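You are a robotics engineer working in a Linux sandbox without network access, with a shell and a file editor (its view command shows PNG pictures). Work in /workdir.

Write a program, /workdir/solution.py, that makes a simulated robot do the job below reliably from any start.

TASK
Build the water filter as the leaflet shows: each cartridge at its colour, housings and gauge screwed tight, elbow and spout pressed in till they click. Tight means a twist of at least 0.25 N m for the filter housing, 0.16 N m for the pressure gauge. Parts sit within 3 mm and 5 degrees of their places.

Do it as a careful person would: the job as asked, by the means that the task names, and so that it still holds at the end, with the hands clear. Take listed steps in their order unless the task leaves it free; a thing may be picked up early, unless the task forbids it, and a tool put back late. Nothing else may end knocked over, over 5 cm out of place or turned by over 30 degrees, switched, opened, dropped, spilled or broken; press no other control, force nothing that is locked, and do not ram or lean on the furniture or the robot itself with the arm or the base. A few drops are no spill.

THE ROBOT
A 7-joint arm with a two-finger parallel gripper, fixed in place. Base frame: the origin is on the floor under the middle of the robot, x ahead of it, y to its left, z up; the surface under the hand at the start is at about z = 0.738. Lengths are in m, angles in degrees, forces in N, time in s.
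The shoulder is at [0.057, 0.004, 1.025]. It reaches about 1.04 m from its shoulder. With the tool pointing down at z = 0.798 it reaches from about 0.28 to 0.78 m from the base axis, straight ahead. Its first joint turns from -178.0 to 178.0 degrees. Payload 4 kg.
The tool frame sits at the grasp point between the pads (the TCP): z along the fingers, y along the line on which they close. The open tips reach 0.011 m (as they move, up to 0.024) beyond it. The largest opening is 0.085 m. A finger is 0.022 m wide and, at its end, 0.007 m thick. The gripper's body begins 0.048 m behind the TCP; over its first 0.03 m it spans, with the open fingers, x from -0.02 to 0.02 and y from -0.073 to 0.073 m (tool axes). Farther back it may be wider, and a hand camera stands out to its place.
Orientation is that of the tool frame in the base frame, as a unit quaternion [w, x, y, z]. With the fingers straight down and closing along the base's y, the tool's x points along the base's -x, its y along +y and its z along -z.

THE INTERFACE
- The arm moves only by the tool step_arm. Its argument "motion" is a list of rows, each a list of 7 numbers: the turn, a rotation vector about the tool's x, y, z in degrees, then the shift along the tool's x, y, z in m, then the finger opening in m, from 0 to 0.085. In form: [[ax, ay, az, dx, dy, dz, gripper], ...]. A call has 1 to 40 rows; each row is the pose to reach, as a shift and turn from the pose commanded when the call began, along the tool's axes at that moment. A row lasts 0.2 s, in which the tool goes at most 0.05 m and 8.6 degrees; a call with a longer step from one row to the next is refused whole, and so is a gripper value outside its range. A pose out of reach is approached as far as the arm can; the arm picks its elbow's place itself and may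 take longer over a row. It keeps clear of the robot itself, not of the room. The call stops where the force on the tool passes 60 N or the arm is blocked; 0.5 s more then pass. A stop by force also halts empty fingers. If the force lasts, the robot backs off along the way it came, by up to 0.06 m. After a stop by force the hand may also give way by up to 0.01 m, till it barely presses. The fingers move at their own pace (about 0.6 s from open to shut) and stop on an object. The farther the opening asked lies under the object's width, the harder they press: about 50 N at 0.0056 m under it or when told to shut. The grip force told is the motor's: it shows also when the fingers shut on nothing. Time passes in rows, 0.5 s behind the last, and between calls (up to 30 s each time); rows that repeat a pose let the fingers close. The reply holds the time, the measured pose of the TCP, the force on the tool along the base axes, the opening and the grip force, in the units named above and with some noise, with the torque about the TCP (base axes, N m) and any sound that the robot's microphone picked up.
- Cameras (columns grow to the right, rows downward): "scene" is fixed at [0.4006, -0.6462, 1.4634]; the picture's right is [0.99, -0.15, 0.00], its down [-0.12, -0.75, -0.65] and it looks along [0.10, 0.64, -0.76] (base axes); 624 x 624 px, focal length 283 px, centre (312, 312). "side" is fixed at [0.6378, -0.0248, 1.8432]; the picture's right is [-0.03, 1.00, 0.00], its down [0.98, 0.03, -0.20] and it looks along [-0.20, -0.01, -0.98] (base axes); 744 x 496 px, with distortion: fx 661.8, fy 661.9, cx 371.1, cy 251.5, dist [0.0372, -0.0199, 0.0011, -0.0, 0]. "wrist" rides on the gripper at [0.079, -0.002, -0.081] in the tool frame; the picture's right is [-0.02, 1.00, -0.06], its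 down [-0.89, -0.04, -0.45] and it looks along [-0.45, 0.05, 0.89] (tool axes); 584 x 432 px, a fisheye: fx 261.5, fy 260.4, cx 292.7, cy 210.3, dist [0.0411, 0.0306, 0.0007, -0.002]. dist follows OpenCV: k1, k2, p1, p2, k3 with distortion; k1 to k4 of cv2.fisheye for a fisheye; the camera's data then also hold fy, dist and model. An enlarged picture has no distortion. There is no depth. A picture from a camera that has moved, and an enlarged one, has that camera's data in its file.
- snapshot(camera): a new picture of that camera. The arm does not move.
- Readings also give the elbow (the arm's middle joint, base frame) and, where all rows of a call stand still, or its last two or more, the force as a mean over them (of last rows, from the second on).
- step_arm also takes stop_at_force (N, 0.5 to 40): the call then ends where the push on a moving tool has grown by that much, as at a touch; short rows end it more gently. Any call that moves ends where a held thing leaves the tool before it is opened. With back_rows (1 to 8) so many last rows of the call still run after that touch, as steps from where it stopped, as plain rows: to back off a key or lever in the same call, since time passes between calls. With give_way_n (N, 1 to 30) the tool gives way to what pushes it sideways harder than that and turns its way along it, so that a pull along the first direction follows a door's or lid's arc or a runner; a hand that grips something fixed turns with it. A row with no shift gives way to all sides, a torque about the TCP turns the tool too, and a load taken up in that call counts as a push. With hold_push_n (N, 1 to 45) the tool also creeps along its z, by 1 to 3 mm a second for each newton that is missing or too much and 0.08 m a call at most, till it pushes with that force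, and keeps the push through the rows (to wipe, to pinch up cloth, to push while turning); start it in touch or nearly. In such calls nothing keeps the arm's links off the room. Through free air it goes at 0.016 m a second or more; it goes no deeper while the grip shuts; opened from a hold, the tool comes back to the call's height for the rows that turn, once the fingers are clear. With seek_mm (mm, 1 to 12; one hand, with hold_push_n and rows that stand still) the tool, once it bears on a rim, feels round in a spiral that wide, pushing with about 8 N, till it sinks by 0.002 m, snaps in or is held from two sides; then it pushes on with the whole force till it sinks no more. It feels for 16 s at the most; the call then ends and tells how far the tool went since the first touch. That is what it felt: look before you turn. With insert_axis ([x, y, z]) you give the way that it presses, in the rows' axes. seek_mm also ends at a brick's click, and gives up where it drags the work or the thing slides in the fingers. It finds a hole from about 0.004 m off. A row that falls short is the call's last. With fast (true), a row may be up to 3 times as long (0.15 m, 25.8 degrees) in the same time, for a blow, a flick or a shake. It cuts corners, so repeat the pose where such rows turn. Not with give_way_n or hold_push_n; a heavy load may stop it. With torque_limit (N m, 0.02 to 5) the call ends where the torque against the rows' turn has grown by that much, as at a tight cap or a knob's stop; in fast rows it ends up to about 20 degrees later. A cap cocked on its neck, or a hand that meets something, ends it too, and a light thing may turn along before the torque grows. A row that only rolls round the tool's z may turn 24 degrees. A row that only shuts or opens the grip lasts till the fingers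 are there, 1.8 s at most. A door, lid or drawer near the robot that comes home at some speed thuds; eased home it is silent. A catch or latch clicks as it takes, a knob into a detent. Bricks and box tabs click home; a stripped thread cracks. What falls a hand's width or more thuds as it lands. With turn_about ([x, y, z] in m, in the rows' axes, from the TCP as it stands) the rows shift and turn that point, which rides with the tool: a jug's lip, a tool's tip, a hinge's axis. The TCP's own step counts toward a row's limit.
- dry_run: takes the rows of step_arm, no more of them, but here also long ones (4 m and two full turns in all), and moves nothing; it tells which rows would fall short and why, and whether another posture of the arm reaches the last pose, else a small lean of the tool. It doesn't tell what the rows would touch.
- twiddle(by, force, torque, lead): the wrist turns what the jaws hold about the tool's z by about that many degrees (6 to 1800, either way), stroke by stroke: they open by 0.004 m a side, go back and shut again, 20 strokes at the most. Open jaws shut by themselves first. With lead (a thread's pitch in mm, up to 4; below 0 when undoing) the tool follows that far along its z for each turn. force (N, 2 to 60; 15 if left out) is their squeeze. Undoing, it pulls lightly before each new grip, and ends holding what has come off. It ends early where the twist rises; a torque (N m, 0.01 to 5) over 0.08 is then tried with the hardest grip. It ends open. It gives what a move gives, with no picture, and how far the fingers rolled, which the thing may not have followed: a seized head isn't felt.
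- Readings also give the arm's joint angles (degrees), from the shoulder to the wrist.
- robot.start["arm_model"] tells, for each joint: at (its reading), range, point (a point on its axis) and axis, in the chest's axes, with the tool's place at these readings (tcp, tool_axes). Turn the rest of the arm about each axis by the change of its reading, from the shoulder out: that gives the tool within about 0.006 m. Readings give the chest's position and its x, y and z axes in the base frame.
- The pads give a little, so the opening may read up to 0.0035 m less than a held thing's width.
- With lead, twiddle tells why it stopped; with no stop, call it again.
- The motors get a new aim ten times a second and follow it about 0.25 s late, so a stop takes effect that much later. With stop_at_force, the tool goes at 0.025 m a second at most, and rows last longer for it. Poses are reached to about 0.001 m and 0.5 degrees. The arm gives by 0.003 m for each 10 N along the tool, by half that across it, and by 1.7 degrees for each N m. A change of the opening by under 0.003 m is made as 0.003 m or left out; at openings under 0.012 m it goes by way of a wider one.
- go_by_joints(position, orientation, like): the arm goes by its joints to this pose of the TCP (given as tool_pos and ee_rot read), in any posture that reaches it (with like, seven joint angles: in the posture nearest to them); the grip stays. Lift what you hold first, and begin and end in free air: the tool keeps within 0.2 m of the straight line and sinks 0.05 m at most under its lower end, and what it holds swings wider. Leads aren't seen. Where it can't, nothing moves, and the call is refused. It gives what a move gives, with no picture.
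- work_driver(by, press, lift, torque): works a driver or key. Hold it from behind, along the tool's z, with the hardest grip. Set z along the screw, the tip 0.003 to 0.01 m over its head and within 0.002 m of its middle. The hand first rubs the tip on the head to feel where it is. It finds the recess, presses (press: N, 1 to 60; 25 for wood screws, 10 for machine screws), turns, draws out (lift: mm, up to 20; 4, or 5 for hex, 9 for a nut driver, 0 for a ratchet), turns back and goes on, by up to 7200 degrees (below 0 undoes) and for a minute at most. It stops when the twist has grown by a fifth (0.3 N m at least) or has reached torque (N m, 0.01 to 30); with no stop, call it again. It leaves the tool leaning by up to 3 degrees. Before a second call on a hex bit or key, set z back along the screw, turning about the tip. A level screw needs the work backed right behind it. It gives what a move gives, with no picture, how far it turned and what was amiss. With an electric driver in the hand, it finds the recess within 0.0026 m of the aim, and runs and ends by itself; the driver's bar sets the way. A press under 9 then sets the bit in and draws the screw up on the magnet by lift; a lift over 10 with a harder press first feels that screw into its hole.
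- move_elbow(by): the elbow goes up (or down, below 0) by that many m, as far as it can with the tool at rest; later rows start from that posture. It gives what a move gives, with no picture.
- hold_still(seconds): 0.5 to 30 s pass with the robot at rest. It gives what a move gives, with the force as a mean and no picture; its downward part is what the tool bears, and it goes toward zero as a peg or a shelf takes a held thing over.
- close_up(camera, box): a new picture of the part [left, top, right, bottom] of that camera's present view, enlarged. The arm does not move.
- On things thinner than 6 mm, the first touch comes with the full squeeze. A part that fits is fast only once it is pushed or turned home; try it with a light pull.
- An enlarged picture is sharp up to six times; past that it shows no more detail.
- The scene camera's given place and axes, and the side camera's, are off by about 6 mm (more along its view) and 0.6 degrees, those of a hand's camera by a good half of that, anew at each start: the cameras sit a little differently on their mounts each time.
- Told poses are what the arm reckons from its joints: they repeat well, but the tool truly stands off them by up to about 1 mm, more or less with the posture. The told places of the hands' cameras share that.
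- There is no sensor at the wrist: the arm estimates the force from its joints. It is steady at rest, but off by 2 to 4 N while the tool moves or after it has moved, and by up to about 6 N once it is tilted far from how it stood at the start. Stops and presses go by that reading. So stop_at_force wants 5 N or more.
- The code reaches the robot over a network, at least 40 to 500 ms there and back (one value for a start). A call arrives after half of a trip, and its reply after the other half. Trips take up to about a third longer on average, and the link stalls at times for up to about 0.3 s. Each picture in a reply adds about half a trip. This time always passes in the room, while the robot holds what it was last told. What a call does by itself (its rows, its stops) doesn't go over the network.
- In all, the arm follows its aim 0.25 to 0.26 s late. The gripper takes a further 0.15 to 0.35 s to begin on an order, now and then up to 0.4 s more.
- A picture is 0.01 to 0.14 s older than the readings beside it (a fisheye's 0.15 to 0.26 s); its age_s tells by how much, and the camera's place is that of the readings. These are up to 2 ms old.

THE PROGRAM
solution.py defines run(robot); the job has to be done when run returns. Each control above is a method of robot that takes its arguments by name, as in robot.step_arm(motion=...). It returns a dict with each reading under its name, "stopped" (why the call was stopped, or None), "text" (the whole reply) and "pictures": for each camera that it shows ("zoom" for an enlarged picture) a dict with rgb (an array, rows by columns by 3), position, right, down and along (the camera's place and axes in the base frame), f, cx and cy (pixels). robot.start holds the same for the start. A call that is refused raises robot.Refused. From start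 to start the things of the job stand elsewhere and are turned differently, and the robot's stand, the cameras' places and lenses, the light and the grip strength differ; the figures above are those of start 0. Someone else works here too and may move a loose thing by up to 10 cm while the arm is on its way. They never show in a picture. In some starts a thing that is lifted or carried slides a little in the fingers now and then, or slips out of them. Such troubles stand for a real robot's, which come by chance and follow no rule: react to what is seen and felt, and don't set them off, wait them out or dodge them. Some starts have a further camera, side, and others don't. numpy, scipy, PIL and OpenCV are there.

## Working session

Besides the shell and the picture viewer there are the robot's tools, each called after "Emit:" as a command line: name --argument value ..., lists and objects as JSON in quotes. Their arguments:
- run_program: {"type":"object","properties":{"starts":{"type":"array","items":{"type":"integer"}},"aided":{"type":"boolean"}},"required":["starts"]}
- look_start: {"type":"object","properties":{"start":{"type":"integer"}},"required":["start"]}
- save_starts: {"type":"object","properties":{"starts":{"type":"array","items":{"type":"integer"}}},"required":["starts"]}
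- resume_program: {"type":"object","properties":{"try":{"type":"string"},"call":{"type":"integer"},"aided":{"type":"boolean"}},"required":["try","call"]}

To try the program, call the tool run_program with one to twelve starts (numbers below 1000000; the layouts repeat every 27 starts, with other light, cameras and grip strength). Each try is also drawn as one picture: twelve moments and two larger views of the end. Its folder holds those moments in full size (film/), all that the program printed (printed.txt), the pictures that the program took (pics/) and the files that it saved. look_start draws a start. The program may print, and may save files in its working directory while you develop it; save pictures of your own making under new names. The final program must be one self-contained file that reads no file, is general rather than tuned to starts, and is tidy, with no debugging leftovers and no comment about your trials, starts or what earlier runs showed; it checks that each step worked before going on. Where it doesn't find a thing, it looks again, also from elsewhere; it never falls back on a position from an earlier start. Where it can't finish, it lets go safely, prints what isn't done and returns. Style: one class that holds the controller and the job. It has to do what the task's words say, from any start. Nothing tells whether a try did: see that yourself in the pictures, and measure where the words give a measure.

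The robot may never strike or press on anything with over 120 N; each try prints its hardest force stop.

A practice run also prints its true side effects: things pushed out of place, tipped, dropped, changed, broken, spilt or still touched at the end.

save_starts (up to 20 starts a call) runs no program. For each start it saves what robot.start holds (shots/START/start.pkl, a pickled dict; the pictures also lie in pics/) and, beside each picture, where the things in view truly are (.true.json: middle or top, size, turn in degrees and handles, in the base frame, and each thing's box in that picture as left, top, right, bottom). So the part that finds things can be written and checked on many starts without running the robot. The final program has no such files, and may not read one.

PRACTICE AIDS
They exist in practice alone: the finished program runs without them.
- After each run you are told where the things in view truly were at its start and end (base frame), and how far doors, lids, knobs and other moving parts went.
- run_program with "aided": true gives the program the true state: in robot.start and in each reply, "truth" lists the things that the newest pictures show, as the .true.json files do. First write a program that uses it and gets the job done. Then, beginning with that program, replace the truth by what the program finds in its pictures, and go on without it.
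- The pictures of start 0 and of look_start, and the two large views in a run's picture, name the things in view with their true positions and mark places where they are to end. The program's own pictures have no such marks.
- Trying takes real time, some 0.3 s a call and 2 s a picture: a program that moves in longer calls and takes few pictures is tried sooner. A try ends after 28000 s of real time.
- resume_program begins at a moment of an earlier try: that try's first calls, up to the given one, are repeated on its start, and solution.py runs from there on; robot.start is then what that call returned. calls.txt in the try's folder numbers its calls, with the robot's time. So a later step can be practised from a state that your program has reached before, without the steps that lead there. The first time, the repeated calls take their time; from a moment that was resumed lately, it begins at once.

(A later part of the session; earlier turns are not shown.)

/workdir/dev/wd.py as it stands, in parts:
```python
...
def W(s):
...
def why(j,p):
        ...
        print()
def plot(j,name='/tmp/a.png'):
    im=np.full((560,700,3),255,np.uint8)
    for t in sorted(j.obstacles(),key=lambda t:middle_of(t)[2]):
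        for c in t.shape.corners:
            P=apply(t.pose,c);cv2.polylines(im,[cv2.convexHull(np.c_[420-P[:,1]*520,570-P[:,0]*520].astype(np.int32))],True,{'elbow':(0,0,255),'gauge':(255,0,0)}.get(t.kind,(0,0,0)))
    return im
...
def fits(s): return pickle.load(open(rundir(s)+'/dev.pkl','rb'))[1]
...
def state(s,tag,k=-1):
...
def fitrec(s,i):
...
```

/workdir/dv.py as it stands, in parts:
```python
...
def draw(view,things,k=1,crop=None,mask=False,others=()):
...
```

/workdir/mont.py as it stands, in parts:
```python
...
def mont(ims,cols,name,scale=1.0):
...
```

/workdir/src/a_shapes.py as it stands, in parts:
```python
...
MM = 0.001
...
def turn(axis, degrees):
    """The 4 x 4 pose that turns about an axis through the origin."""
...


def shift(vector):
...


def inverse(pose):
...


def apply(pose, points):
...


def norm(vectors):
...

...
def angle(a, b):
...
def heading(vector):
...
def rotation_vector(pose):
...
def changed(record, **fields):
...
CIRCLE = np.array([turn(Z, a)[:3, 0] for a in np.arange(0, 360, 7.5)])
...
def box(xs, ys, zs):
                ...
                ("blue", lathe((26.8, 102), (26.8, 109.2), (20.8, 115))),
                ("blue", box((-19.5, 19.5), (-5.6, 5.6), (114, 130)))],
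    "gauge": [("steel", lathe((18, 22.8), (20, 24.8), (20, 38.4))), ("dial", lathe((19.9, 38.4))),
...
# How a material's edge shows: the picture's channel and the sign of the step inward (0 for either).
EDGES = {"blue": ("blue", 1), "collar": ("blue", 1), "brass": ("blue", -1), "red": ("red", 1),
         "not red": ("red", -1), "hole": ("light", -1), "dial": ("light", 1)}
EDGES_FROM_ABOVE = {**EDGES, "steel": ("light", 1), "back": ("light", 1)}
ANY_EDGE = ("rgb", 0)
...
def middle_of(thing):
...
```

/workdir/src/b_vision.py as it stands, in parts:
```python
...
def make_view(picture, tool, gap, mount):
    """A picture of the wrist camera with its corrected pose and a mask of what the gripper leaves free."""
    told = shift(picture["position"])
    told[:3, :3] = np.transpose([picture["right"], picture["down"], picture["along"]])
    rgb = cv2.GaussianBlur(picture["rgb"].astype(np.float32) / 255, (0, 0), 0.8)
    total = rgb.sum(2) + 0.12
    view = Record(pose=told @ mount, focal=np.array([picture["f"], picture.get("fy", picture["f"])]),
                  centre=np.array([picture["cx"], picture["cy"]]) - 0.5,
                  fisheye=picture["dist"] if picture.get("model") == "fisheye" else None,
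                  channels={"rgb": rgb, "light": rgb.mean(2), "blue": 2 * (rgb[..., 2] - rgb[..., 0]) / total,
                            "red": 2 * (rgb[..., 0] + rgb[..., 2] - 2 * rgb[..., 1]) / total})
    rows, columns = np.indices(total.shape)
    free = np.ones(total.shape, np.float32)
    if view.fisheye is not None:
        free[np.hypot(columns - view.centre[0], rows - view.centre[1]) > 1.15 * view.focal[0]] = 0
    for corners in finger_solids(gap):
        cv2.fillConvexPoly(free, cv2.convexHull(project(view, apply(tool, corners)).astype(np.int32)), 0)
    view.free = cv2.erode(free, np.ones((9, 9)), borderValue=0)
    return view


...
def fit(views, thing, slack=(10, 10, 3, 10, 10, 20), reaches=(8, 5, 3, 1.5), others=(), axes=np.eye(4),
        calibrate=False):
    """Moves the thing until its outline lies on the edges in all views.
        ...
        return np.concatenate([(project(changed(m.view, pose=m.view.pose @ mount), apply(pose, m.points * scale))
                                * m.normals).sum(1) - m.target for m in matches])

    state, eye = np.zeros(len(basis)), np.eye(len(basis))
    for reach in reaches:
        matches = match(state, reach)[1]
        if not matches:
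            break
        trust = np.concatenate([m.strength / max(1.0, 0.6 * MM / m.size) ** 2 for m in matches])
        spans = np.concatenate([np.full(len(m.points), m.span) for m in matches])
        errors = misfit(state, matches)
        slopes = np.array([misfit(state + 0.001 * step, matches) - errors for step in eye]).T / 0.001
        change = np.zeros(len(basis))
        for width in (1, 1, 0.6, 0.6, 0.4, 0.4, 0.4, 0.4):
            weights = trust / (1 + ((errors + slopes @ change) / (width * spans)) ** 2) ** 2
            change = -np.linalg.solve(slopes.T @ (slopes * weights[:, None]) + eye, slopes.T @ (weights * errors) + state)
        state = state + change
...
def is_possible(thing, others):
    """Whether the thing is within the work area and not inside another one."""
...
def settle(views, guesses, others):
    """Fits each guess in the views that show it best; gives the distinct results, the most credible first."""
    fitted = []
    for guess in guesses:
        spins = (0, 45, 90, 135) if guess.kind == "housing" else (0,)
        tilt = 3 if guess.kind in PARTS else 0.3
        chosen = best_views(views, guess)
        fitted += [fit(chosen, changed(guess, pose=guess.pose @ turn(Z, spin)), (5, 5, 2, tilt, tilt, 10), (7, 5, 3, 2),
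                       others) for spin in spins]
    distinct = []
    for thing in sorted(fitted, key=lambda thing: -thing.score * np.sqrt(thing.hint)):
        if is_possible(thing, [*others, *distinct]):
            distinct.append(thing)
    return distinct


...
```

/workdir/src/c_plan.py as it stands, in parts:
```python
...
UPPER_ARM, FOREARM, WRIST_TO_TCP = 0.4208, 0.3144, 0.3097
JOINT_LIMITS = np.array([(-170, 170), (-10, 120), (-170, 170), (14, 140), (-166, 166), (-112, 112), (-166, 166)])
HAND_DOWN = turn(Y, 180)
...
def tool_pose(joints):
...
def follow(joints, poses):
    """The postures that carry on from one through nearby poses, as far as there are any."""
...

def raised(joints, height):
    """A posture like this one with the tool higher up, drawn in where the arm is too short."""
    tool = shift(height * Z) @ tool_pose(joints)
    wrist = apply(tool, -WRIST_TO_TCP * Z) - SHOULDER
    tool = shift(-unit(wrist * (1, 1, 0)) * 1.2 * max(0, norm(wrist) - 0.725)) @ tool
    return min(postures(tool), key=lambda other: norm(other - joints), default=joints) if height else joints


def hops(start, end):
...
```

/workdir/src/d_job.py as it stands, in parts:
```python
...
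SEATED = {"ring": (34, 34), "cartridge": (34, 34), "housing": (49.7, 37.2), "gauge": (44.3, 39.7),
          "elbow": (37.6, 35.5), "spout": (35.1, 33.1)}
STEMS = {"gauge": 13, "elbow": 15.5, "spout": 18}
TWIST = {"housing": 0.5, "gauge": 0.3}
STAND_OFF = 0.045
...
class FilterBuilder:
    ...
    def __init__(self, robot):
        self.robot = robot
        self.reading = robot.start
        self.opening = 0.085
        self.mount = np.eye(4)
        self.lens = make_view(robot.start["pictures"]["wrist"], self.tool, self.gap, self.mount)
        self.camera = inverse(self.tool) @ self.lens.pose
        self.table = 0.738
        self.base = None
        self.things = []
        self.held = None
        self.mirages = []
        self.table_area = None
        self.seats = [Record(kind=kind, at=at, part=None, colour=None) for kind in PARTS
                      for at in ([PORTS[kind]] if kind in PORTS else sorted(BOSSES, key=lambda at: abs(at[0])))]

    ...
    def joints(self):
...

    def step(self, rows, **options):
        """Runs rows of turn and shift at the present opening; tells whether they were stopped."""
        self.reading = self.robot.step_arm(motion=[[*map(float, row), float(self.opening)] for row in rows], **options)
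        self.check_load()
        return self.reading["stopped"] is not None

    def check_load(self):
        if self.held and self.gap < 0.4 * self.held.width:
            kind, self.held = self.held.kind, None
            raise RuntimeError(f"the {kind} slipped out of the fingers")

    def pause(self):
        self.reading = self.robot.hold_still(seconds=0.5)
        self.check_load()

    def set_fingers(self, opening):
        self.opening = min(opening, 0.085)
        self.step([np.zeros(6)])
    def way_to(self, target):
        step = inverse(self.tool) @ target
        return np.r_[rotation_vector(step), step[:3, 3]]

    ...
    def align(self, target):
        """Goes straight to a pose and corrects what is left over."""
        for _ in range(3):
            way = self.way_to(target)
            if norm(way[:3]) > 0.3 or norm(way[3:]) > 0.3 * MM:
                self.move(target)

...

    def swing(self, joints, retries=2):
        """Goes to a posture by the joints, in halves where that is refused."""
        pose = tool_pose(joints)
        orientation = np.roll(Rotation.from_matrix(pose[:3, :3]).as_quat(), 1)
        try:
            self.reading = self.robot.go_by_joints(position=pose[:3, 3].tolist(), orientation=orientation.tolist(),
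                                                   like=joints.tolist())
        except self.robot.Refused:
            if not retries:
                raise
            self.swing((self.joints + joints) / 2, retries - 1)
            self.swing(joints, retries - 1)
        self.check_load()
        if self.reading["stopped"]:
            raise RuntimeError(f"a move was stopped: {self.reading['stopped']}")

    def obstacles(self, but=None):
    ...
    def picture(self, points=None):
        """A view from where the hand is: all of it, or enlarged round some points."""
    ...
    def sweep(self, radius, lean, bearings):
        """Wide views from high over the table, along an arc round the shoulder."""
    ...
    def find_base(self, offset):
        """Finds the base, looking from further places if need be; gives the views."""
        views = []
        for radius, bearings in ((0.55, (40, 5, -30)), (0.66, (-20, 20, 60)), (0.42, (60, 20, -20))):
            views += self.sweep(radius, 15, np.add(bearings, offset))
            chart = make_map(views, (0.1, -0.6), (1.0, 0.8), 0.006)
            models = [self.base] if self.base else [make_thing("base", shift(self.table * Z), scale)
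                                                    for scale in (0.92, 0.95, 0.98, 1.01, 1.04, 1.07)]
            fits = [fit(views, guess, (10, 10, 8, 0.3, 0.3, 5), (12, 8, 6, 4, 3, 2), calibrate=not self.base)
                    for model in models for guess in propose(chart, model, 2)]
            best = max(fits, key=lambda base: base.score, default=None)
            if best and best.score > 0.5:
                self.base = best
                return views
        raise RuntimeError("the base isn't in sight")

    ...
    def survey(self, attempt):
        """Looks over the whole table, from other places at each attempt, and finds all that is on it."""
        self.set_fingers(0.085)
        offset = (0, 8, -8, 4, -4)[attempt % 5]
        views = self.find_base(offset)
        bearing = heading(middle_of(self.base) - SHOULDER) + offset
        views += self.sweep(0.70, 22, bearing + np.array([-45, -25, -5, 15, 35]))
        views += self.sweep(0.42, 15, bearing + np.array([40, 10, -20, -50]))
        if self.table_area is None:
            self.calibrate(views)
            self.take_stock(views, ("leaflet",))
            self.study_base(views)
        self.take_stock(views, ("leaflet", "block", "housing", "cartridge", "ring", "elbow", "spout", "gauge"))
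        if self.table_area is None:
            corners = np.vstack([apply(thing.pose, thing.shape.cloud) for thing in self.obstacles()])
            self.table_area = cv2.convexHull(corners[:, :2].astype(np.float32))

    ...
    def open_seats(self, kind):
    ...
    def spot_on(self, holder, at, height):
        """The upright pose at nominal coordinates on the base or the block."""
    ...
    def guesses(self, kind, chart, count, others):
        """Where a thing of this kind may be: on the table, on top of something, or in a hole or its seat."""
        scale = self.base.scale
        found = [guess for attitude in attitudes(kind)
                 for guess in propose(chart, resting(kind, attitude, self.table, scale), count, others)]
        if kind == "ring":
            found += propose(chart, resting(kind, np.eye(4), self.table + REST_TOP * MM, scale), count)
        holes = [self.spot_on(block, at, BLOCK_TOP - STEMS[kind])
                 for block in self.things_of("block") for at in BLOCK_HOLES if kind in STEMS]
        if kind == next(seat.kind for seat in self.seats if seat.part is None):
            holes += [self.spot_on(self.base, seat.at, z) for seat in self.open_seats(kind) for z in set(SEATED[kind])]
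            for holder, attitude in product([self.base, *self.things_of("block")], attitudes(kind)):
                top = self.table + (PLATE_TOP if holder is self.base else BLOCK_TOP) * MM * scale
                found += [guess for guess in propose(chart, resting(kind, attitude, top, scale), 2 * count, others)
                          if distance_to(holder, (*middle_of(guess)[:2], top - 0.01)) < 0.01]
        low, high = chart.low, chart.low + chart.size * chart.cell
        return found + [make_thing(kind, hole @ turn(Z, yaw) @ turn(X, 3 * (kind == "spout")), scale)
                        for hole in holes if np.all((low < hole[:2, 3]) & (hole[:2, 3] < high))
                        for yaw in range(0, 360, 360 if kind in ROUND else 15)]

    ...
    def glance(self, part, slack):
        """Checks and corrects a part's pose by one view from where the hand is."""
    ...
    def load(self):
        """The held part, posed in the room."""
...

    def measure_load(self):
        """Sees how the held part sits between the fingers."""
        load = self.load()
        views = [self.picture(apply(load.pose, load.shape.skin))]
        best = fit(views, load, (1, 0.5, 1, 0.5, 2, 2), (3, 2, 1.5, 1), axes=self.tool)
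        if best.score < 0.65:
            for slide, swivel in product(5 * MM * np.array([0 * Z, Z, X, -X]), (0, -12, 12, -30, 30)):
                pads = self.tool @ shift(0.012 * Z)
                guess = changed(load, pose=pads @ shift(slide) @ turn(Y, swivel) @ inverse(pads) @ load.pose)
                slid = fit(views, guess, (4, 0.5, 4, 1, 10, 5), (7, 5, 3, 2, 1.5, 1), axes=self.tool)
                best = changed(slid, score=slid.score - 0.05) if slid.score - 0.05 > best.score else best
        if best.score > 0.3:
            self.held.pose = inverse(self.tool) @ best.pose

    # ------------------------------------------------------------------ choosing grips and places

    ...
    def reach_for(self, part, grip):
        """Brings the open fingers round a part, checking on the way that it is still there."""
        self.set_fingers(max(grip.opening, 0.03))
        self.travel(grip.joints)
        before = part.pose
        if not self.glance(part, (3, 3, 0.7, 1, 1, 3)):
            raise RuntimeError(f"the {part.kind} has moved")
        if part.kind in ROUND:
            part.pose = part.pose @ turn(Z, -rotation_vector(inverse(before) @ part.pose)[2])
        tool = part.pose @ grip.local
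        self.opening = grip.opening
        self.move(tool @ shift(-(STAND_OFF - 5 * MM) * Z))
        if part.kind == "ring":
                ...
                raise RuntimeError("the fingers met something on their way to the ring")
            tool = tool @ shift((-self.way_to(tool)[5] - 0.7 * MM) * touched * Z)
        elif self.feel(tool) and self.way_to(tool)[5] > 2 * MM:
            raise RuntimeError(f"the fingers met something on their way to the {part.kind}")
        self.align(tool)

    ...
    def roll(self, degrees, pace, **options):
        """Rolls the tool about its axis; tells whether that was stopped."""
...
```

```bash
cd /workdir && python -c "
import numpy as np,glob
np.set_printoptions(precision=1,suppress=True,linewidth=200,floatmode='fixed')
A=np.load(sorted(glob.glob('runs/*/noise.npy'))[-1])
for k in range(5):
    B=A[16*k:16*k+16];print(B[:7]);print('sd',B.std(0)[3:]*10,'diff sd/1.41',np.diff(B,axis=0).std(0)[6:12]*7.1)
"
```

```text
[[ 0.0 -0.0  0.0 -0.0  0.0  0.1 -0.0  0.0  0.1 -0.0 -0.0 -0.0  1.1  0.2  1.9  0.0]
 [ 0.0 -0.0  0.0 -0.0  0.0  0.1 -0.0  0.0  0.1 -0.0 -0.0 -0.0  1.1  0.3  1.9  0.0]
 [ 0.0  0.0 -0.0 -0.0 -0.0 -0.0 -0.0 -0.0  0.1 -0.0 -0.0 -0.0  1.2  0.1  1.9  0.0]
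 [-0.0 -0.0  0.0 -0.0  0.0  0.1 -0.0  0.0  0.1 -0.0 -0.0 -0.0  1.1  0.2  2.0  0.0]
 [-0.0 -0.0 -0.0  0.0  0.0  0.1  0.0  0.0  0.1 -0.0 -0.0 -0.0  0.9  0.1  2.0  0.0]
 [-0.0 -0.0 -0.0  0.1  0.0  0.1  0.1  0.0  0.1 -0.0 -0.0 -0.0  1.3  0.1  1.9  0.0]
 [ 0.0  0.0 -0.0  0.0  0.0  0.1  0.0  0.0  0.1 -0.0 -0.0 -0.0  1.2  0.1  2.0  0.0]]
sd [0.2 0.1 0.5 0.2 0.1 0.4 0.0 0.0 0.0 1.1 0.9 1.0 0.1] diff sd/1.41 [0.2 0.1 0.4 0.0 0.0 0.0]
[[ 0.5  0.4  0.1 -0.5 -0.4 -0.1 -0.5 -0.4 -0.1 -0.0 -0.0 -0.0  1.2  0.1  2.0  0.0]
 [-0.4 -0.0  0.2 -0.2 -0.4 -0.3 -0.2 -0.4 -0.3 -0.0 -0.0 -0.0  1.2  0.1  1.9  0.0]
 [-0.4  0.1  0.1 -0.5  0.5  0.1 -0.4  0.4 -0.2 -0.0 -0.0 -0.0  0.8 -0.1  2.2 -0.1]
 [ 0.2 -0.4 -0.2 -0.1 -0.3 -0.3 -0.1 -0.3 -0.2 -0.0 -0.0 -0.0  0.2  0.1  2.3 -0.1]
 [-0.1 -0.4  0.5  0.0  0.1 -0.7  0.0  0.2 -0.7 -0.0 -0.0 -0.0  0.3  0.0  2.3 -0.1]
 [-0.1  0.1 -0.1  0.2 -0.0 -0.5  0.2  0.1 -0.6 -0.0 -0.0 -0.0  0.4  0.1  2.3 -0.1]
 [ 0.5  0.4  0.2 -0.3 -0.4 -0.7 -0.3 -0.4 -0.8 -0.0 -0.0 -0.0  0.3  0.0  2.4 -0.1]]
sd [2.9 2.8 3.7 2.8 2.8 3.5 0.0 0.0 0.0 2.9 4.5 2.6 0.3] diff sd/1.41 [2.2 2.7 3.0 0.0 0.0 0.0]
[[ 0.2 -0.6 -1.3 -0.3 -0.2 -0.5 -0.3 -0.2 -0.2 -0.0 -0.0 -0.0  0.4  0.4  1.6 -0.2]
 [-1.4  0.5  1.0 -0.3 -0.2 -0.4 -0.3 -0.2 -0.2 -0.0 -0.0 -0.0  0.4  0.1  2.2 -0.1]
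 [-0.2 -1.1  0.9 -0.9  0.2  0.5 -0.9  0.2  0.2 -0.0 -0.0 -0.0  1.1  0.4  1.8 -0.1]
 [-1.3 -0.7  0.6 -0.4  0.2 -0.4 -0.4  0.3 -0.4 -0.0 -0.0 -0.0  1.3  0.4  1.3 -0.2]
 [-2.3  0.4 -0.6 -0.6 -0.2  0.3 -0.5 -0.1  0.3 -0.0 -0.0 -0.0  1.7  0.2  1.4  0.0]
 [ 0.1 -0.1  0.2 -0.6  0.0  0.1 -0.6 -0.1  0.1 -0.0 -0.0 -0.0  1.6  0.7  1.6  0.0]
 [ 0.7 -0.8  1.4 -0.6 -0.3 -0.4 -0.6 -0.2 -0.5 -0.0 -0.0 -0.0  1.9  0.2  1.1  0.0]]
sd [2.0 3.2 3.5 1.7 3.1 2.8 0.0 0.0 0.0 4.7 3.2 2.5 0.7] diff sd/1.41 [1.7 3.0 3.3 0.0 0.0 0.0]
[[  1.6  -1.8  -9.5  -0.7  -0.0  -0.2  -0.7   0.2  -0.3  -0.0  -0.0  -0.0   1.0   0.6   2.1  -0.1]
 [ -0.5  -4.0   5.4  -0.2   0.3   0.6  -0.2   0.3   0.3  -0.0  -0.0  -0.0   1.7   0.1   2.7  -0.0]
 [ -1.4   0.4  -4.2  -0.5  -0.1  -0.0  -0.5  -0.0   0.2  -0.0  -0.0  -0.0   1.6   0.3   2.1  -0.3]
 [ -2.6  -0.1  -7.4  -1.1  -0.0   0.4  -1.0  -0.0   0.8  -0.0  -0.0  -0.0   1.5   0.8   2.1  -0.3]
 [  1.5  -0.5  -5.9  -0.4   0.3   0.2  -0.5   0.3   0.6  -0.0  -0.0  -0.0   0.7   0.7   2.1  -0.4]
 [-12.0   2.6  -1.5  -0.8   0.1   0.7  -0.5   0.3   0.8  -0.0  -0.0  -0.0   0.4   0.8   1.4   0.0]
 [ -2.7  -1.2   9.1  -0.1   0.3   0.2  -0.0   0.4  -0.3  -0.0  -0.0  -0.0   0.6   0.6   1.7  -0.1]]
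sd [3.3 2.0 3.4 3.2 2.0 3.7 0.0 0.0 0.0 7.0 3.4 6.7 1.3] diff sd/1.41 [3.2 1.9 4.0 0.0 0.0 0.0]
[[ 1.1 -0.1 -0.3 -0.5 -0.4  0.5 -0.5 -0.4  0.4 -0.0 -0.0 -0.0  0.0  0.2  1.1 -0.1]
 [ 1.6 -1.3 -0.6 -0.4 -0.3  0.3 -0.4 -0.3  0.2 -0.0 -0.0 -0.0  0.0 -0.1  0.8 -0.0]
 [-0.5  0.6 -0.7 -0.6  0.2 -0.2 -0.5  0.2 -0.2 -0.0 -0.0 -0.0  0.1  0.3  0.8 -0.0]
 [-0.6 -1.6  0.7 -0.2  0.1  0.3 -0.2  0.1  0.2 -0.0 -0.0 -0.0  0.4  0.7  0.3 -0.1]
 [ 0.8 -0.5  0.2 -0.4 -0.1 -0.1 -0.4 -0.1 -0.2 -0.0 -0.0 -0.0  0.0  0.5  0.7  0.0]
 [-1.3 -0.5  1.4 -0.4 -0.3  0.3 -0.4 -0.3  0.4 -0.0 -0.0 -0.0  0.2  0.7  1.4 -0.1]
 [ 0.1  2.3 -0.8 -0.3 -0.5  0.2 -0.3 -0.5  0.2 -0.0 -0.0 -0.0  0.6  0.6  1.3 -0.1]]
sd [2.2 2.6 2.4 2.2 2.5 2.5 0.0 0.0 0.0 6.1 4.0 3.5 0.6] diff sd/1.41 [2.3 2.5 3.0 0.0 0.0 0.0]
```

```bash
cd /workdir && head -c 900 runs/020_start5/calls.txt; cat > /tmp/t22.py <<'E'
exec(open('dev/wd.py').read())
F=fits(5);print([f['reading']['ee_rot'] for f in F if 'reading' in f][:6]);print([f['reading']['text'] for f in F if 'reading' in f][4])
V=[v for f in F if 'views' in f for v in f['views']]
C=[inverse(v[2])@v[1] for v in V];print(np.array([np.r_[rotation_vector(inverse(C[0])@c),(c-C[0])[:3,3]*1e3] for c in C]).std(0))
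for f in F:
    if f['tag']=='refit' and f['after'][0] in('base',): print(f['i'],f['views'][0][2][:3,2])
E
./py /tmp/t22.py; ./lg 5 340 375
```

```text
1 1.1 s step_arm
2 9.2 s go_by_joints
3 11.3 s go_by_joints
4 12.7 s hold_still
5 13.7 s step_arm
6 15.0 s hold_still
7 16.0 s step_arm
8 17.3 s hold_still
9 18.3 s step_arm
10 19.6 s hold_still
11 20.7 s step_arm
12 22.0 s hold_still
13 23.0 s step_arm
14 24.3 s hold_still
15 25.3 s step_arm
16 26.6 s hold_still
17 27.7 s step_arm
18 29.0 s hold_still
19 30.0 s step_arm
20 31.3 s hold_still
21 32.3 s step_arm
22 33.6 s hold_still
23 34.7 s step_arm
24 36.0 s hold_still
25 37.0 s step_arm
26 38.3 s hold_still
27 39.3 s step_arm
28 40.7 s hold_still
29 41.6 s step_arm
30 43.0 s hold_still
31 44.0 s step_arm
32 45.4 s hold_still
33 46.4 s step_arm
34 47.7 s hold_still
35 48.7 s step_arm
36 50.0 s hold_still
37 51.0 s step_arm
38 52.3 s hold_still
39 53.3 s step_arm
40 54.6 s hold_still
41 55.6 s step_arm
42 56.9 s hold_still
43 58.0 s step_arm
44 59.3 s hold_still
45 60.3 s step_arm
46 61.Traceback (most recent call last):
  File "/tmp/t22.py", line 2, in <module>
    F=fits(5);print([f['reading']['ee_rot'] for f in F if 'reading' in f][:6]);print([f['reading']['text'] for f in F if 'reading' in f][4])
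  File "<string>", line 26, in fits
FileNotFoundError: [Errno 2] No such file or directory: '/workdir/runs/020_start5/dev.pkl'
awk: fatal: cannot open file `/workdir/runs/020_start5/log.txt' for reading: No such file or directory
```

```bash
cd /workdir && sed -i 's#^d=.*#case $1 in *_*) d=/workdir/runs/$1;; *) d=$(dirname $(ls /workdir/runs/*_start$1/log.txt | tail -1));; esac#' lg && sed -i "s#^def rundir.*#def rundir(s): return sorted(glob.glob((f'/workdir/runs/*_start{s}' if '_' not in str(s) else f'/workdir/runs/{s}')+'/dev.pkl'))[-1][:-8]#" dev/wd.py && ./py /tmp/t22.py; ./lg 5 336 375
```

```text
[[0.046, 0.931, -0.341, 0.121], [0.225, 0.902, 0.348, 0.122], [0.225, 0.902, 0.348, 0.122], [-0.001, 0.996, 0.092, -0.001], [0.005, 0.999, -0.038, 0.004], [-0.002, 0.975, 0.221, 0.0]]
time_s: 261.6
tool_pos: [0.553, -0.0144, 0.8595]
ee_rot: [0.005, 0.999, -0.038, 0.004]
force: [0.4, 0.7, 1.3]
mean force: [0.34, 0.66, 1.23]
torque: [-0.21, 0.2, -0.23]
finger_gap: 0.016
grip_force: 0.1
joint angles: [-0.9, 35.7, 0.9, 93.1, -0.1, 50.7, -2.7]
elbow: [0.3059, -0.009, 1.3661]
chest position: [-0.0001, 0.0001, 1.0249]
chest axes: [[1.0, 0.0, 0.0], [0.0, 1.0, 0.0], [0.0, 0.0, 1.0]]
[0.0438 0.0567 0.0414 0.1651 0.1885 0.1489]
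4 [ 0.0022 -0.0018 -1.    ]
11 [-0.0042 -0.0038 -1.    ]
18 [ 0.0113  0.0046 -0.9999]
25 [ 0.0078  0.0027 -1.    ]
32 [ 0.2425  0.1052 -0.9644]
39 [ 0.0333  0.5105 -0.8592]
46 [-0.0901 -0.0241 -0.9956]
 336.2 #23 refit cartridge sc 0.76 moved [0.6 0.5 0.7] [-0.3 0.1 -0.8] err [1.6 0.8 0.1] tilt 0.3/0
 337.8 .step [-0.2 -0.5 0.3 1.4 0.1 4.6 52.0] p [469.0 509.0 880.3] F [ 1.0 -0.7 2.0] Tz -0.1 g 52.0 
 341.2 .step [-0.2 0.0 -0.3 0.0 -0.2 40.1 52.0] {'saf': 8} p [468.8 509.2 840.1] F [1.1 0.3 2.3] Tz 0.05 g 52.0 
 342.2 .step [ 0.3 -0.0 -0.1 -0.2 0.0 -0.1 52.0] p [468.7 509.1 840.0] F [0.6 0.0 2.4] Tz -0.03 g 52.0 
 343.2 .step [-0.2 0.1 0.3 -0.0 0.0 -0.2 52.0] p [468.9 509.1 839.8] F [ 0.6 -0.3 1.9] Tz 0.04 g 52.0 
 344.2 .step [ 0.3 -0.0 -0.3 -0.2 -0.1 -0.4 52.0] p [468.8 509.1 840.1] F [ 0.1 -0.7 1.8] Tz -0.02 g 52.0 
 346.3 .step [0.0 0.0 0.0 0.0 0.0 0.0 0.0] p [468.8 509.0 840.6] F [ 0.0 -0.3 1.9] Tz 0.01 g 37.6 
 348.1 .step [ 0.0 0.0 0.0 -0.2 -0.0 -35.0 0.0] p [468.5 508.6 876.1] F [ 0.8 0.0 -0.1] Tz -0.05 g 37.6 
 349.4 #24 load cartridge sc 0.68 moved [ 0.2 0.4 -0.2] [-0.4 0.3 -0.3] err [1.6 1.9 0.4] tilt 0.9/0
 352.0 .go_b [50 54 0 33 0 92 -5] p [469.3 508.0 975.7] F [1.7 0.9 0.9] Tz -0.09 g 37.6 
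 355.0 .go_b [11 36 0 78 0 64 -1] p [588.4 109.5 921.5] F [ 1.0 -0.8 0.6] Tz -0.04 g 37.6 
 356.3 #25 refit base sc 0.83 moved [ 0.3 -0.5 -0.2] [-0.0 -0.1 0.0] err [ 0.3 -0.6 -0.4] tilt 0.1/0 yaw 70.4/70.0
 358.2 #26 load cartridge sc 0.73 moved [-1.0 -0.1 0.1] [-0.8 0.7 0.1] err [1.4 0.0 1.0] tilt 1.1/1
 359.7 .step [0.0 1.0 0.0 0.1 0.6 0.4 0.0] p [588.6 109.3 920.2] F [ 1.4 -1.2 1.0] Tz -0.14 g 37.6 
 360.8 .step [ 0.1 0.1 -0.1 0.2 0.1 -0.6 0.0] p [588.5 109.3 921.3] F [ 0.6 -1.2 0.9] Tz -0.05 g 37.6 
 361.8 .step [0.1 0.1 0.1 0.2 0.1 0.6 0.0] p [589.5 109.1 921.1] F [ 0.5 -0.9 0.6] Tz 0.05 g 37.6 
 366.0 .step [ 0.1 0.1 -0.1 -1.9 -0.3 49.6 0.0] {'saf': 8} p [588.5 109.8 876.1] F [1.1 0.5 0.8] Tz 0.06 g 37.6 STOP stopped in row 15: the force on the tool changed by as much 
 367.0 .step [-0.1 0.1 0.0 0.2 0.6 -0.4 0.0] p [588.6 109.4 876.1] F [0.0 0.9 1.4] Tz 0.05 g 37.2 
 368.0 .step [-0.0 0.1 0.0 0.1 0.2 -0.4 0.0] p [588.1 108.6 876.3] F [-1.1 1.2 -0.4] Tz 0.08 g 37.2 
 369.0 .step [-0.2 -0.3 0.0 0.8 -0.5 -0.2 0.0] p [588.8 109.4 876.7] F [-1.7 1.6 0.1] Tz -0.08 g 37.2 
 370.4 .step [ 0.0 0.0 0.0 0.0 0.0 0.0 47.2] p [590.0 109.0 877.1] F [1.1 0.9 0.2] Tz 0.0 g 47.2 
 372.2 .step [ -0.0 -0.0 0.0 0.0 0.0 -45.0 47.2] p [588.1 109.7 922.6] F [ 0.2 -0.4 -0.3] Tz -0.1 g 47.2 
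 373.5 #27 refit cartridge sc 0.76 moved [ 1.0 -0.2 1.5] [-0.5 0.5 -1.3] err [ 1.3 -0.5 0.9] tilt 1.2/0
 373.5 CONFIRM cartridge (0, 35) {'aside': 0.4, 'above': 1.6, 'lean': 1.1, 'turn': -0.0} True
 373.5 == next cartridge
 373.5 plan cartridge 1 0.3 ((1, 0), 15) 1.3s
 373.5 plan cartridge 1 1.1 ((2, 0), 30) 1.0s
```

```bash
cd /workdir && python -c "
import numpy as np,glob
np.set_printoptions(precision=2,suppress=True,linewidth=200,floatmode='fixed')
A=np.load(sorted(glob.glob('runs/*/noise.npy'))[-1]);C=np.cumsum(A[:,:3],0);M=C+A[:,6:9]
print(np.c_[C,M][14:48])
"
```

```text
[[ 0.01 -0.03  0.02 -0.00 -0.00  0.10]
 [ 0.01 -0.00  0.06 -0.00 -0.00  0.10]
 [ 0.55  0.39  0.17 -0.00 -0.00  0.10]
 [ 0.19  0.39  0.37 -0.00 -0.00  0.10]
 [-0.20  0.51  0.50 -0.60  0.90  0.30]
 [ 0.01  0.15  0.30 -0.10 -0.10  0.10]
 [-0.12 -0.20  0.82 -0.10 -0.00  0.10]
 [-0.27 -0.10  0.74 -0.10 -0.00  0.10]
 [ 0.20  0.30  0.93 -0.10 -0.10  0.10]
 [-0.46  0.31  1.14 -0.40  0.29  1.20]
 [-0.16  0.13  1.68 -0.40  0.29  1.20]
 [-0.55 -0.07  1.96 -1.20 -0.21  2.30]
 [-0.54  0.53  2.02 -1.20  0.19  2.00]
 [-0.73  0.41  1.69 -1.20  0.19  2.00]
 [-1.11  0.60  1.87 -1.20  0.19  2.00]
 [-0.72  0.38  2.38 -1.20  0.19  2.00]
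 [-0.81  0.85  2.25 -1.61  1.19  1.90]
 [-1.03  0.92  2.55 -1.61  1.19  1.90]
 [-0.87  0.34  1.21 -1.20  0.09  1.00]
 [-2.27  0.84  2.20 -2.61  0.69  2.00]
 [-2.43 -0.23  3.08 -3.31 -0.02  3.29]
 [-3.72 -0.95  3.70 -4.11 -0.62  3.29]
 [-5.97 -0.56  3.12 -6.51 -0.63  3.38]
 [-5.86 -0.63  3.32 -6.51 -0.73  3.38]
 [-5.16 -1.39  4.74 -5.81 -1.63  4.28]
 [-4.44 -0.55  5.90 -4.91 -0.83  6.19]
 [-3.65  0.29  5.98 -4.01  0.67  6.09]
 [-5.07  0.16  5.21 -5.41 -0.33  5.19]
 [-6.50  0.42  4.64 -7.11  0.17  4.79]
 [-7.53 -0.62  4.91 -7.81 -0.13  4.48]
 [-7.17  0.70  4.90 -7.51  1.17  4.79]
 [-6.13  2.10  6.05 -6.32  1.96  6.10]
 [-8.49  3.33  6.39 -8.82  3.36  6.10]
 [-8.07  3.70  6.77 -8.62  3.25  7.30]]
```

```bash
cd /workdir && cat > /tmp/t22.py <<'E'
exec(open('dev/wd.py').read())
ims=[]
for i in (44,45,48):
    r=fitrec(5,i);t=min((t for t in r.truth if 'hous' in t['name']),key=lambda t:norm(middle_of(r.after)-t['centre']));print(t)
    T=changed(r.after,pose=shift(t['centre'])@turn(Z,heading(r.after.pose[:,0]))@shift(-r.after.shape.middle))
    f=fit(r.views,T,(3,3,.5,.01,.01,3),(3,2,1.5,1));print(f.score,(middle_of(f)-middle_of(T))*1e3)
    ims+=[draw(r.views[0],[f],crop=600)]
mont(ims,3,'/tmp/a.png')
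E
./py /tmp/t22.py
```

```text
{'name': 'filter housing', 'centre': [0.628, -0.148, 0.807], 'size': [0.059, 0.059, 0.135], 'yaw': -29.0, 'tilt': 0, 'foot_top_z': [0.739, 0.874]}
0.396579842314107 [-1.1494  0.2439  0.0532]
{'name': 'filter housing', 'centre': [0.629, -0.149, 0.842], 'size': [0.059, 0.059, 0.135], 'yaw': -29.0, 'tilt': 0, 'foot_top_z': [0.774, 0.909]}
0.5439394672224912 [ 0.8678 -0.8458 -0.484 ]
{'name': 'filter housing', 'centre': [0.589, 0.11, 0.856], 'size': [0.059, 0.059, 0.135], 'yaw': 22.0, 'tilt': 0, 'foot_top_z': [0.788, 0.923]}
0.76741094685242 [ 1.2577 -0.2873 -0.2715]
```

View /tmp/a.png

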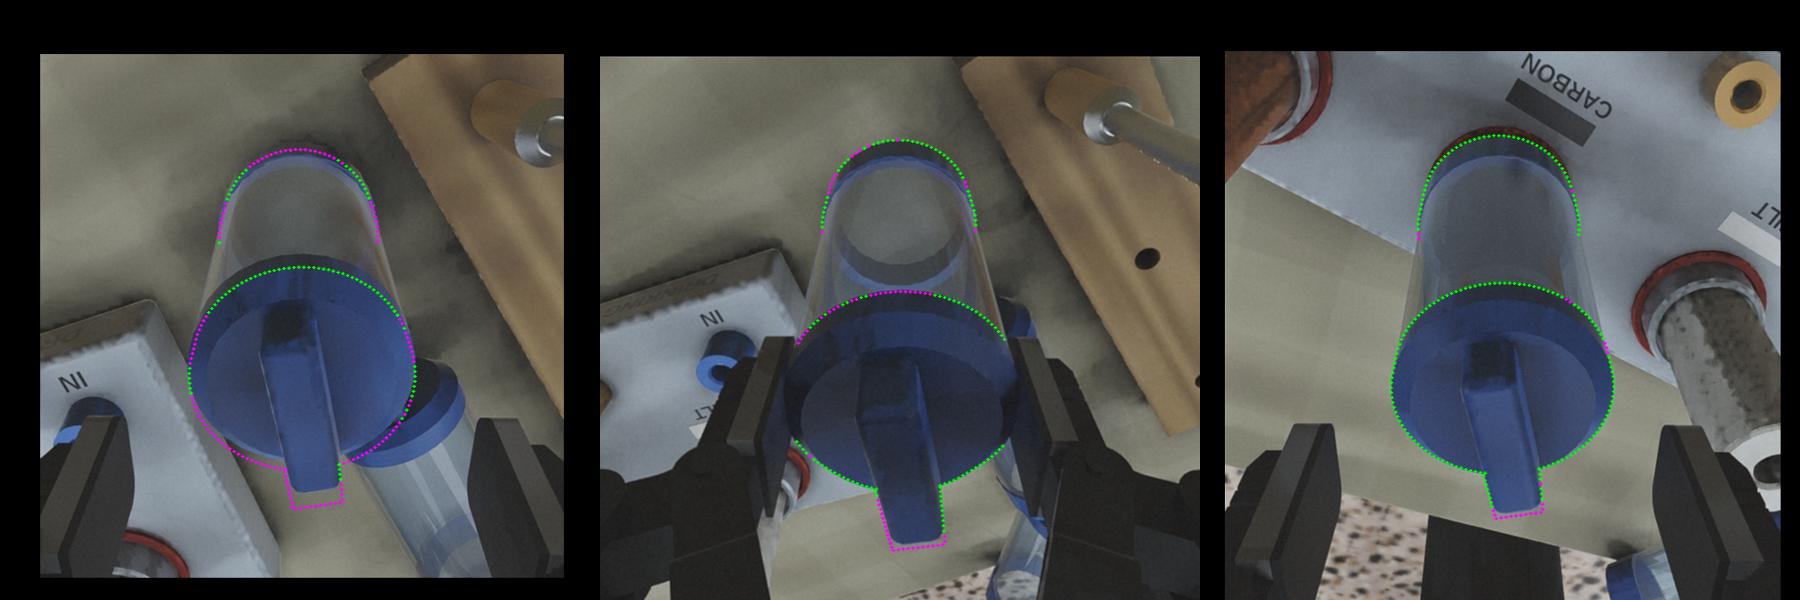

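```bash
cd /workdir
cat > ed.py <<'E'
# rep(file_letter, old, new) ; fn(file_letter, name, new_text) replaces a whole def
import glob,re
def _p(l): return glob.glob(f'/workdir/src/{l}_*.py')[0] if len(l)==1 else l
def rep(l,a,b,n=1):
    s=open(_p(l)).read();assert s.count(a)>=1 and (n==0 or s.count(a)==n),(s.count(a),a);open(_p(l),'w').write(s.replace(a,b))
def fn(l,name,text):
    s=open(_p(l)).read();m=re.search(rf'^( *)def {name}\(.*\n(?:(?:\1 +.*)?\n)*',s,re.M);old=m.group(0)
    open(_p(l),'w').write(s[:m.start()]+(text.strip('\n')+old[len(old.rstrip('\n')):] if text else '')+s[m.end():])
E
cat > /tmp/e.py <<'E'
from ed import *
rep('a','("blue", box((-19.5, 19.5), (-5.6, 5.6), (114, 130)))','("blue", np.vstack([box((-19.5, 19.5), (-5.6, 5.6), (114, 128)), box((-17.5, 17.5), (-4.6, 4.6), [130])]))')
rep('a','''EDGES = {"blue": ("blue", 1), "collar": ("blue", 1),''','''EDGES = {"blue": ("navy", 1), "collar": ("navy", 1),''')
rep('a','''{**EDGES, "steel"''','''{**EDGES, "blue": ("blue", 1), "collar": ("blue", 1), "steel"''')
rep('b','''    total = rgb.sum(2) + 0.12
''','''    total = rgb.sum(2) + 0.12
    blue = 2 * (rgb[..., 2] - rgb[..., 0]) / total
''')
rep('b','''"blue": 2 * (rgb[..., 2] - rgb[..., 0]) / total,''','''"blue": blue, "navy": blue - 0.2 * np.log(total),''')
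rep('b','''        trust = np.concatenate([m.strength / max(1.0, 0.6 * MM / m.size) ** 2 for m in matches])''',
'''        trust = np.concatenate([m.strength / max(1.0, 0.6 * MM / m.size) ** 2 * min(1, 30 / len(m.points)) for m in matches])''')
rep('b','is_possible(thing, [*others, *distinct])','is_possible(thing, distinct)')
rep('c','(-10, 120), (-170, 170)','(-10, 120), (-65, 65)')
fn('c','raised','''
def raised(joints, height):
    """A posture like this one with the tool higher up; where the arm is too short for that, the shoulder lifts it."""
    if height <= 0:
        return joints
    straight_up = follow(joints, [shift(part * Z) @ tool_pose(joints) for part in (height / 2, height)])
    return straight_up[1] if len(straight_up) == 2 else raised(joints, height - 0.04) - (0, 3, 0, 0, 0, 0, 0)
''')
rep('d','''        self.opening = 0.085
        self.mount''','''        self.aim = self.tool
        self.opening = 0.085
        self.mount''')
fn('d','step','''
    def step(self, rows, **options):
        """Runs rows of turn and shift at the present opening; tells whether they were stopped."""
        reply = self.robot.step_arm(motion=[[*map(float, row), float(self.opening)] for row in rows], **options)
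        self.note(reply, self.aim @ shift(rows[-1][3:]) @ turn(rows[-1][:3], 1))
        return reply["stopped"] is not None

    def note(self, reply, aim):
        """Takes in a reply, and keeps track of the commanded pose from which the next rows count."""
        self.reading, self.aim = reply, aim
        lag = self.way_to(self.tool)
        if reply["stopped"] or norm(lag[:3]) > 0.9 or norm(lag[3:]) > 1.4 * MM:
            self.aim = self.tool
        if self.held and self.gap < 0.4 * self.held.width:
            kind, self.held = self.held.kind, None
            raise RuntimeError(f"the {kind} slipped out of the fingers")
''')
fn('d','check_load','')
fn('d','pause','''
    def pause(self, aim=None):
        self.note(self.robot.hold_still(seconds=0.5), self.aim if aim is None else aim)
''')
rep('d','step = inverse(self.tool) @ target','step = inverse(self.aim) @ target')
rep('d','''            if norm(way[:3]) > 0.3 or norm(way[3:]) > 0.3 * MM:''','''            if norm(way[:3]) > 0.2 or norm(way[3:]) > 0.2 * MM:''')
fn('d','swing','''
    def swing(self, joints, retries=2):
        """Goes to a posture by the joints, in halves where that is refused."""
        pose = tool_pose(joints)
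        orientation = np.roll(Rotation.from_matrix(pose[:3, :3]).as_quat(), 1).tolist()
        try:
            self.note(self.robot.go_by_joints(position=pose[:3, 3].tolist(), orientation=orientation, like=joints.tolist()), pose)
        except self.robot.Refused as refusal:
            if not retries:
                raise RuntimeError(f"a move was refused: {refusal}") from refusal
            self.swing((self.joints + joints) / 2, retries - 1)
            self.swing(joints, retries - 1)
        if self.reading["stopped"]:
            raise RuntimeError(f"a move was stopped: {self.reading['stopped']}")
        self.aim = pose
''')
rep('d','self.sweep(0.42, 15, bearing','self.sweep(0.45, 12, bearing')
rep('d','(0.42, (60, 20, -20))','(0.47, (60, 20, -20))')
rep('d','''            holes += [self.spot_on(self.base, seat.at, z) for seat in self.open_seats(kind) for z in set(SEATED[kind])]
''','''            holes += [self.spot_on(self.base, seat.at, z) for seat in self.open_seats(kind) for z in set(SEATED[kind])]
            holes += [self.spot_on(self.base, seat.at, z) @ turn(axis, tilt) for seat in self.open_seats("ring")
                      for z, tilt in HUNG_RING for axis in CIRCLE[::6]]
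''')
rep('d','STEMS = {','HUNG_RING = [(39, 10), (45, 10), (46, 24)]  # heights and tilts of a ring that has caught on its boss\nSTEMS = {')
rep('d','if not self.glance(part, (3, 3, 0.7, 1, 1, 3)):','if not self.glance(part, (2, 2, 0.5, 0.3, 0.3, 2)):')
fn('d','measure_load','''
    def measure_load(self):
        """Sees how the held part sits between the fingers, where it may have slid or swivelled."""
        load, pads = self.load(), self.tool @ shift(0.012 * Z)
        views = [self.picture(apply(load.pose, load.shape.skin))]
        best = fit(views, load, (1, 0.5, 0.7, 0.4, 1, 2), (3, 2, 1.5, 1), axes=self.tool)
        if best.score < 0.7:
            guesses = [changed(load, pose=pads @ shift(5 * MM * slide) @ turn(Y, swivel) @ inverse(pads) @ load.pose)
                       for slide, swivel in product((0 * Z, Z, X, -X), (0, -12, 12, -30, 30))]
            slid = max((fit(views, guess, (4, 0.5, 4, 1, 10, 5), (7, 5, 3, 2, 1.5, 1), axes=self.tool) for guess in guesses),
                       key=lambda thing: thing.score)
            best = slid if slid.score > best.score + 0.15 else best
        if best.score > 0.3:
            self.held.pose = inverse(self.tool) @ best.pose
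''')
rep('d','''            tool = tool @ shift((-self.way_to(tool)[5] - 0.7 * MM) * touched * Z)
''','''            tool = tool @ shift((-self.way_to(tool)[5] - 0.7 * MM) * touched * Z)
''')
rep('d','TWIST = {"housing": 0.5, "gauge": 0.3}','TWIST = {"housing": 0.7, "gauge": 0.4}')
E
./py /tmp/e.py; cat > /tmp/t23.py <<'E'
exec(open('dev/wd.py').read())
for i in (44,45,48):
    r=fitrec(5,i);t=min((t for t in r.truth if 'hous' in t['name']),key=lambda t:norm(middle_of(r.after)-t['centre']))
    T=changed(r.after,pose=shift(t['centre'])@turn(Z,heading(r.after.pose[:,0]))@shift(-r.after.shape.middle))
    f=fit(r.views,T,(3,3,2,2,2,3),(5,3,2,1.5,1));print(f.score,(middle_of(f)-middle_of(T))*1e3,angle(f.pose[:3,2],Z))
E
./py /tmp/t23.py; ./mk dev 'MAXSET=1;SKIP=range(9)'
```

```text
Traceback (most recent call last):
  File "/tmp/t23.py", line 3, in <module>
    r=fitrec(5,i);t=min((t for t in r.truth if 'hous' in t['name']),key=lambda t:norm(middle_of(r.after)-t['centre']))
  File "<string>", line 41, in fitrec
  File "<string>", line 28, in unslim
  File "/workdir/src/a_shapes.py", line 160, in make_thing
    return Record(kind=kind, pose=pose, scale=scale, shape=shape_of(kind, scale), score=0.0, hint=0.6)
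                                                           ~~~~~~~~^^^^^^^^^^^^^
  File "/workdir/src/a_shapes.py", line 155, in shape_of
    return make_shape(SHAPES[kind], scale)
  File "/workdir/src/a_shapes.py", line 147, in make_shape
    skin = [np.linspace(*np.split(points[::4 if len(points) > 8 else 1], 2), 6).reshape(-1, 3) for points in corners]
                         ~~~~~~~~^^^^^^^^^^^^^^^^^^^^^^^^^^^^^^^^^^^^^^^^^^
ValueError: array split does not result in an equal division
```

Emit:
run_program --starts '[13,24,9]' --aided true

```text
start 13: the program ran to its end; ended at 579 s after 353 calls; force stops 0; side effects: wf spout is still touched; picture: runs/021_start13/film.png
truly, at the start (base frame, m): filter base middle [0.564, 0.079, 0.765], turned -4.0 degrees; sealing ring middle [0.572, 0.259, 0.754], turned 80.0 degrees; white cartridge middle [0.414, -0.224, 0.785], turned 119.0 degrees; sealing ring middle [0.663, 0.247, 0.754], turned 97.0 degrees; black cartridge middle [0.504, 0.278, 0.785], turned 142.0 degrees; sealing ring middle [0.753, 0.228, 0.754], turned 80.0 degrees; orange cartridge middle [0.573, 0.364, 0.785], turned -62.0 degrees; filter housing middle [0.404, -0.115, 0.763], turned 17.0 degrees; filter housing middle [0.701, 0.397, 0.8], turned -90.0 degrees; filter housing middle [0.654, -0.152, 0.763], turned 126.0 degrees; pressure gauge middle [0.493, -0.321, 0.769], turned 150.0 degrees; inlet elbow middle [0.388, -0.303, 0.743], turned 144.0 degrees; swan-neck spout middle [0.581, -0.333, 0.821], turned 13.0 degrees; seal rest middle [0.666, 0.243, 0.744], turned -100.0 degrees
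truly, at the end (base frame, m): filter base middle [0.564, 0.076, 0.765], turned -3.0 degrees; sealing ring middle [0.572, 0.259, 0.754], turned 80.0 degrees; white cartridge middle [0.416, -0.221, 0.785], turned 119.0 degrees; sealing ring middle [0.663, 0.247, 0.754], turned 97.0 degrees; black cartridge middle [0.504, 0.278, 0.785], turned 142.0 degrees; sealing ring middle [0.753, 0.228, 0.754], turned 80.0 degrees; orange cartridge middle [0.573, 0.364, 0.785], turned -62.0 degrees; filter housing middle [0.404, -0.115, 0.763], turned 17.0 degrees; filter housing middle [0.701, 0.397, 0.8], turned -90.0 degrees; filter housing middle [0.704, -0.102, 0.763], turned 49.0 degrees; pressure gauge middle [0.512, 0.034, 0.794], turned 84.0 degrees; inlet elbow middle [0.424, 0.04, 0.793], turned -4.0 degrees; swan-neck spout middle [0.685, 0.001, 0.866], turned -3.0 degrees; leaflet middle [0.876, -0.063, 0.868], turned -102.0 degrees; seal rest middle [0.666, 0.243, 0.744], turned -100.0 degrees; fitting block middle [0.493, -0.321, 0.749], turned -77.0 degrees
Looking again: the elbow has moved
Looking again: the spout doesn't go in
enough

start 24: the program ran to its end; ended at 690 s after 303 calls; force stops 0; side effects: none; picture: runs/021_start24/film.png
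truly, at the start (base frame, m): filter base middle [0.603, 0.203, 0.771], turned -89.0 degrees; sealing ring middle [0.38, 0.417, 0.76], turned 102.0 degrees; white cartridge middle [0.744, 0.447, 0.791], turned 105.0 degrees; sealing ring middle [0.476, 0.428, 0.76], turned -81.0 degrees; black cartridge middle [0.648, 0.481, 0.791], turned -164.0 degrees; sealing ring middle [0.568, 0.44, 0.76], turned -78.0 degrees; orange cartridge middle [0.384, 0.596, 0.791], turned -72.0 degrees; filter housing middle [0.435, 0.103, 0.769], turned 19.0 degrees; filter housing middle [0.56, -0.031, 0.769], turned 126.0 degrees; filter housing middle [0.743, -0.08, 0.769], turned -67.0 degrees; pressure gauge middle [0.631, -0.255, 0.761], turned 101.0 degrees; inlet elbow middle [0.397, -0.144, 0.749], turned 136.0 degrees; swan-neck spout middle [0.668, -0.164, 0.828], turned 10.0 degrees; seal rest middle [0.474, 0.429, 0.75], turned -83.0 degrees; leaflet middle [0.915, 0.235, 0.874], turned -89.0 degrees; fitting block middle [0.58, -0.149, 0.754], turned -80.0 degrees
truly, at the end (base frame, m): filter base middle [0.531, 0.346, 0.783], turned -111.0 degrees; sealing ring middle [0.388, 0.422, 0.76], turned 101.0 degrees; white cartridge middle [0.744, 0.447, 0.791], turned 105.0 degrees; sealing ring middle [0.483, 0.433, 0.761], turned -80.0 degrees; black cartridge middle [0.704, 0.632, 0.759], turned 164.0 degrees; sealing ring middle [0.578, 0.442, 0.761], turned -80.0 degrees; orange cartridge middle [0.384, 0.596, 0.791], turned -72.0 degrees; filter housing middle [0.36, 0.163, 0.768], turned 107.0 degrees; filter housing middle [0.56, -0.031, 0.769], turned 126.0 degrees; filter housing middle [0.743, -0.08, 0.769], turned -67.0 degrees; pressure gauge middle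 [0.507, 0.406, 0.817], turned 56.0 degrees; inlet elbow middle [0.543, 0.485, 0.822], turned -141.0 degrees; swan-neck spout middle [0.668, -0.164, 0.828], turned 10.0 degrees; seal rest middle [0.483, 0.432, 0.75], turned -84.0 degrees
truly, parts that move: cream mailer left inner wall turns from 90 (shut) to 0 (open) degrees: 0 at the start, 0 to 0 on the way, 0 at the end
Looking again: the elbow isn't home
Looking again: the elbow slipped out of the fingers
enough

start 9: the program ran to its end; ended at 520 s after 285 calls; force stops 0; side effects: wf elbow is still touched; picture: runs/021_start9/film.png
truly, at the start (base frame, m): filter base middle [0.503, 0.093, 0.761], turned -101.0 degrees; sealing ring middle [0.551, 0.313, 0.751], turned -124.0 degrees; white cartridge middle [0.667, 0.405, 0.781], turned -89.0 degrees; sealing ring middle [0.639, 0.292, 0.751], turned 73.0 degrees; black cartridge middle [0.834, 0.405, 0.781], turned -87.0 degrees; sealing ring middle [0.725, 0.27, 0.751], turned -104.0 degrees; orange cartridge middle [0.522, 0.474, 0.781], turned -67.0 degrees; filter housing middle [0.392, -0.091, 0.759], turned -22.0 degrees; filter housing middle [0.49, -0.153, 0.759], turned 52.0 degrees; filter housing middle [0.664, -0.192, 0.759], turned 61.0 degrees; pressure gauge middle [0.45, -0.332, 0.746], turned 153.0 degrees; inlet elbow middle [0.385, -0.21, 0.74], turned 83.0 degrees; swan-neck spout middle [0.543, -0.329, 0.817], turned -9.0 degrees; fitting block middle [0.467, -0.287, 0.745], turned -99.0 degrees
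truly, at the end (base frame, m): filter base middle [0.44, -0.151, 0.92], turned 129.0 degrees; sealing ring middle [0.551, 0.313, 0.751], turned -124.0 degrees; white cartridge middle [0.667, 0.405, 0.781], turned -89.0 degrees; sealing ring middle [0.639, 0.292, 0.751], turned 73.0 degrees; black cartridge middle [0.834, 0.405, 0.781], turned -87.0 degrees; sealing ring middle [0.725, 0.27, 0.751], turned -104.0 degrees; orange cartridge middle [0.522, 0.474, 0.781], turned -67.0 degrees; filter housing middle [0.326, -0.315, 0.759], turned -91.0 degrees; filter housing middle [0.469, -0.296, 0.759], turned -81.0 degrees; filter housing middle [0.664, -0.192, 0.759], turned 61.0 degrees; pressure gauge middle [0.442, -0.12, 0.984], turned -46.0 degrees; inlet elbow middle [0.465, -0.148, 1.062], turned 130.0 degrees; swan-neck spout middle [0.554, -0.369, 0.816], turned 28.0 degrees; fitting block middle [0.459, -0.355, 0.745], turned -80.0 degrees
Looking again: the elbow isn't home
Looking again: the base isn't in sight
enough
```

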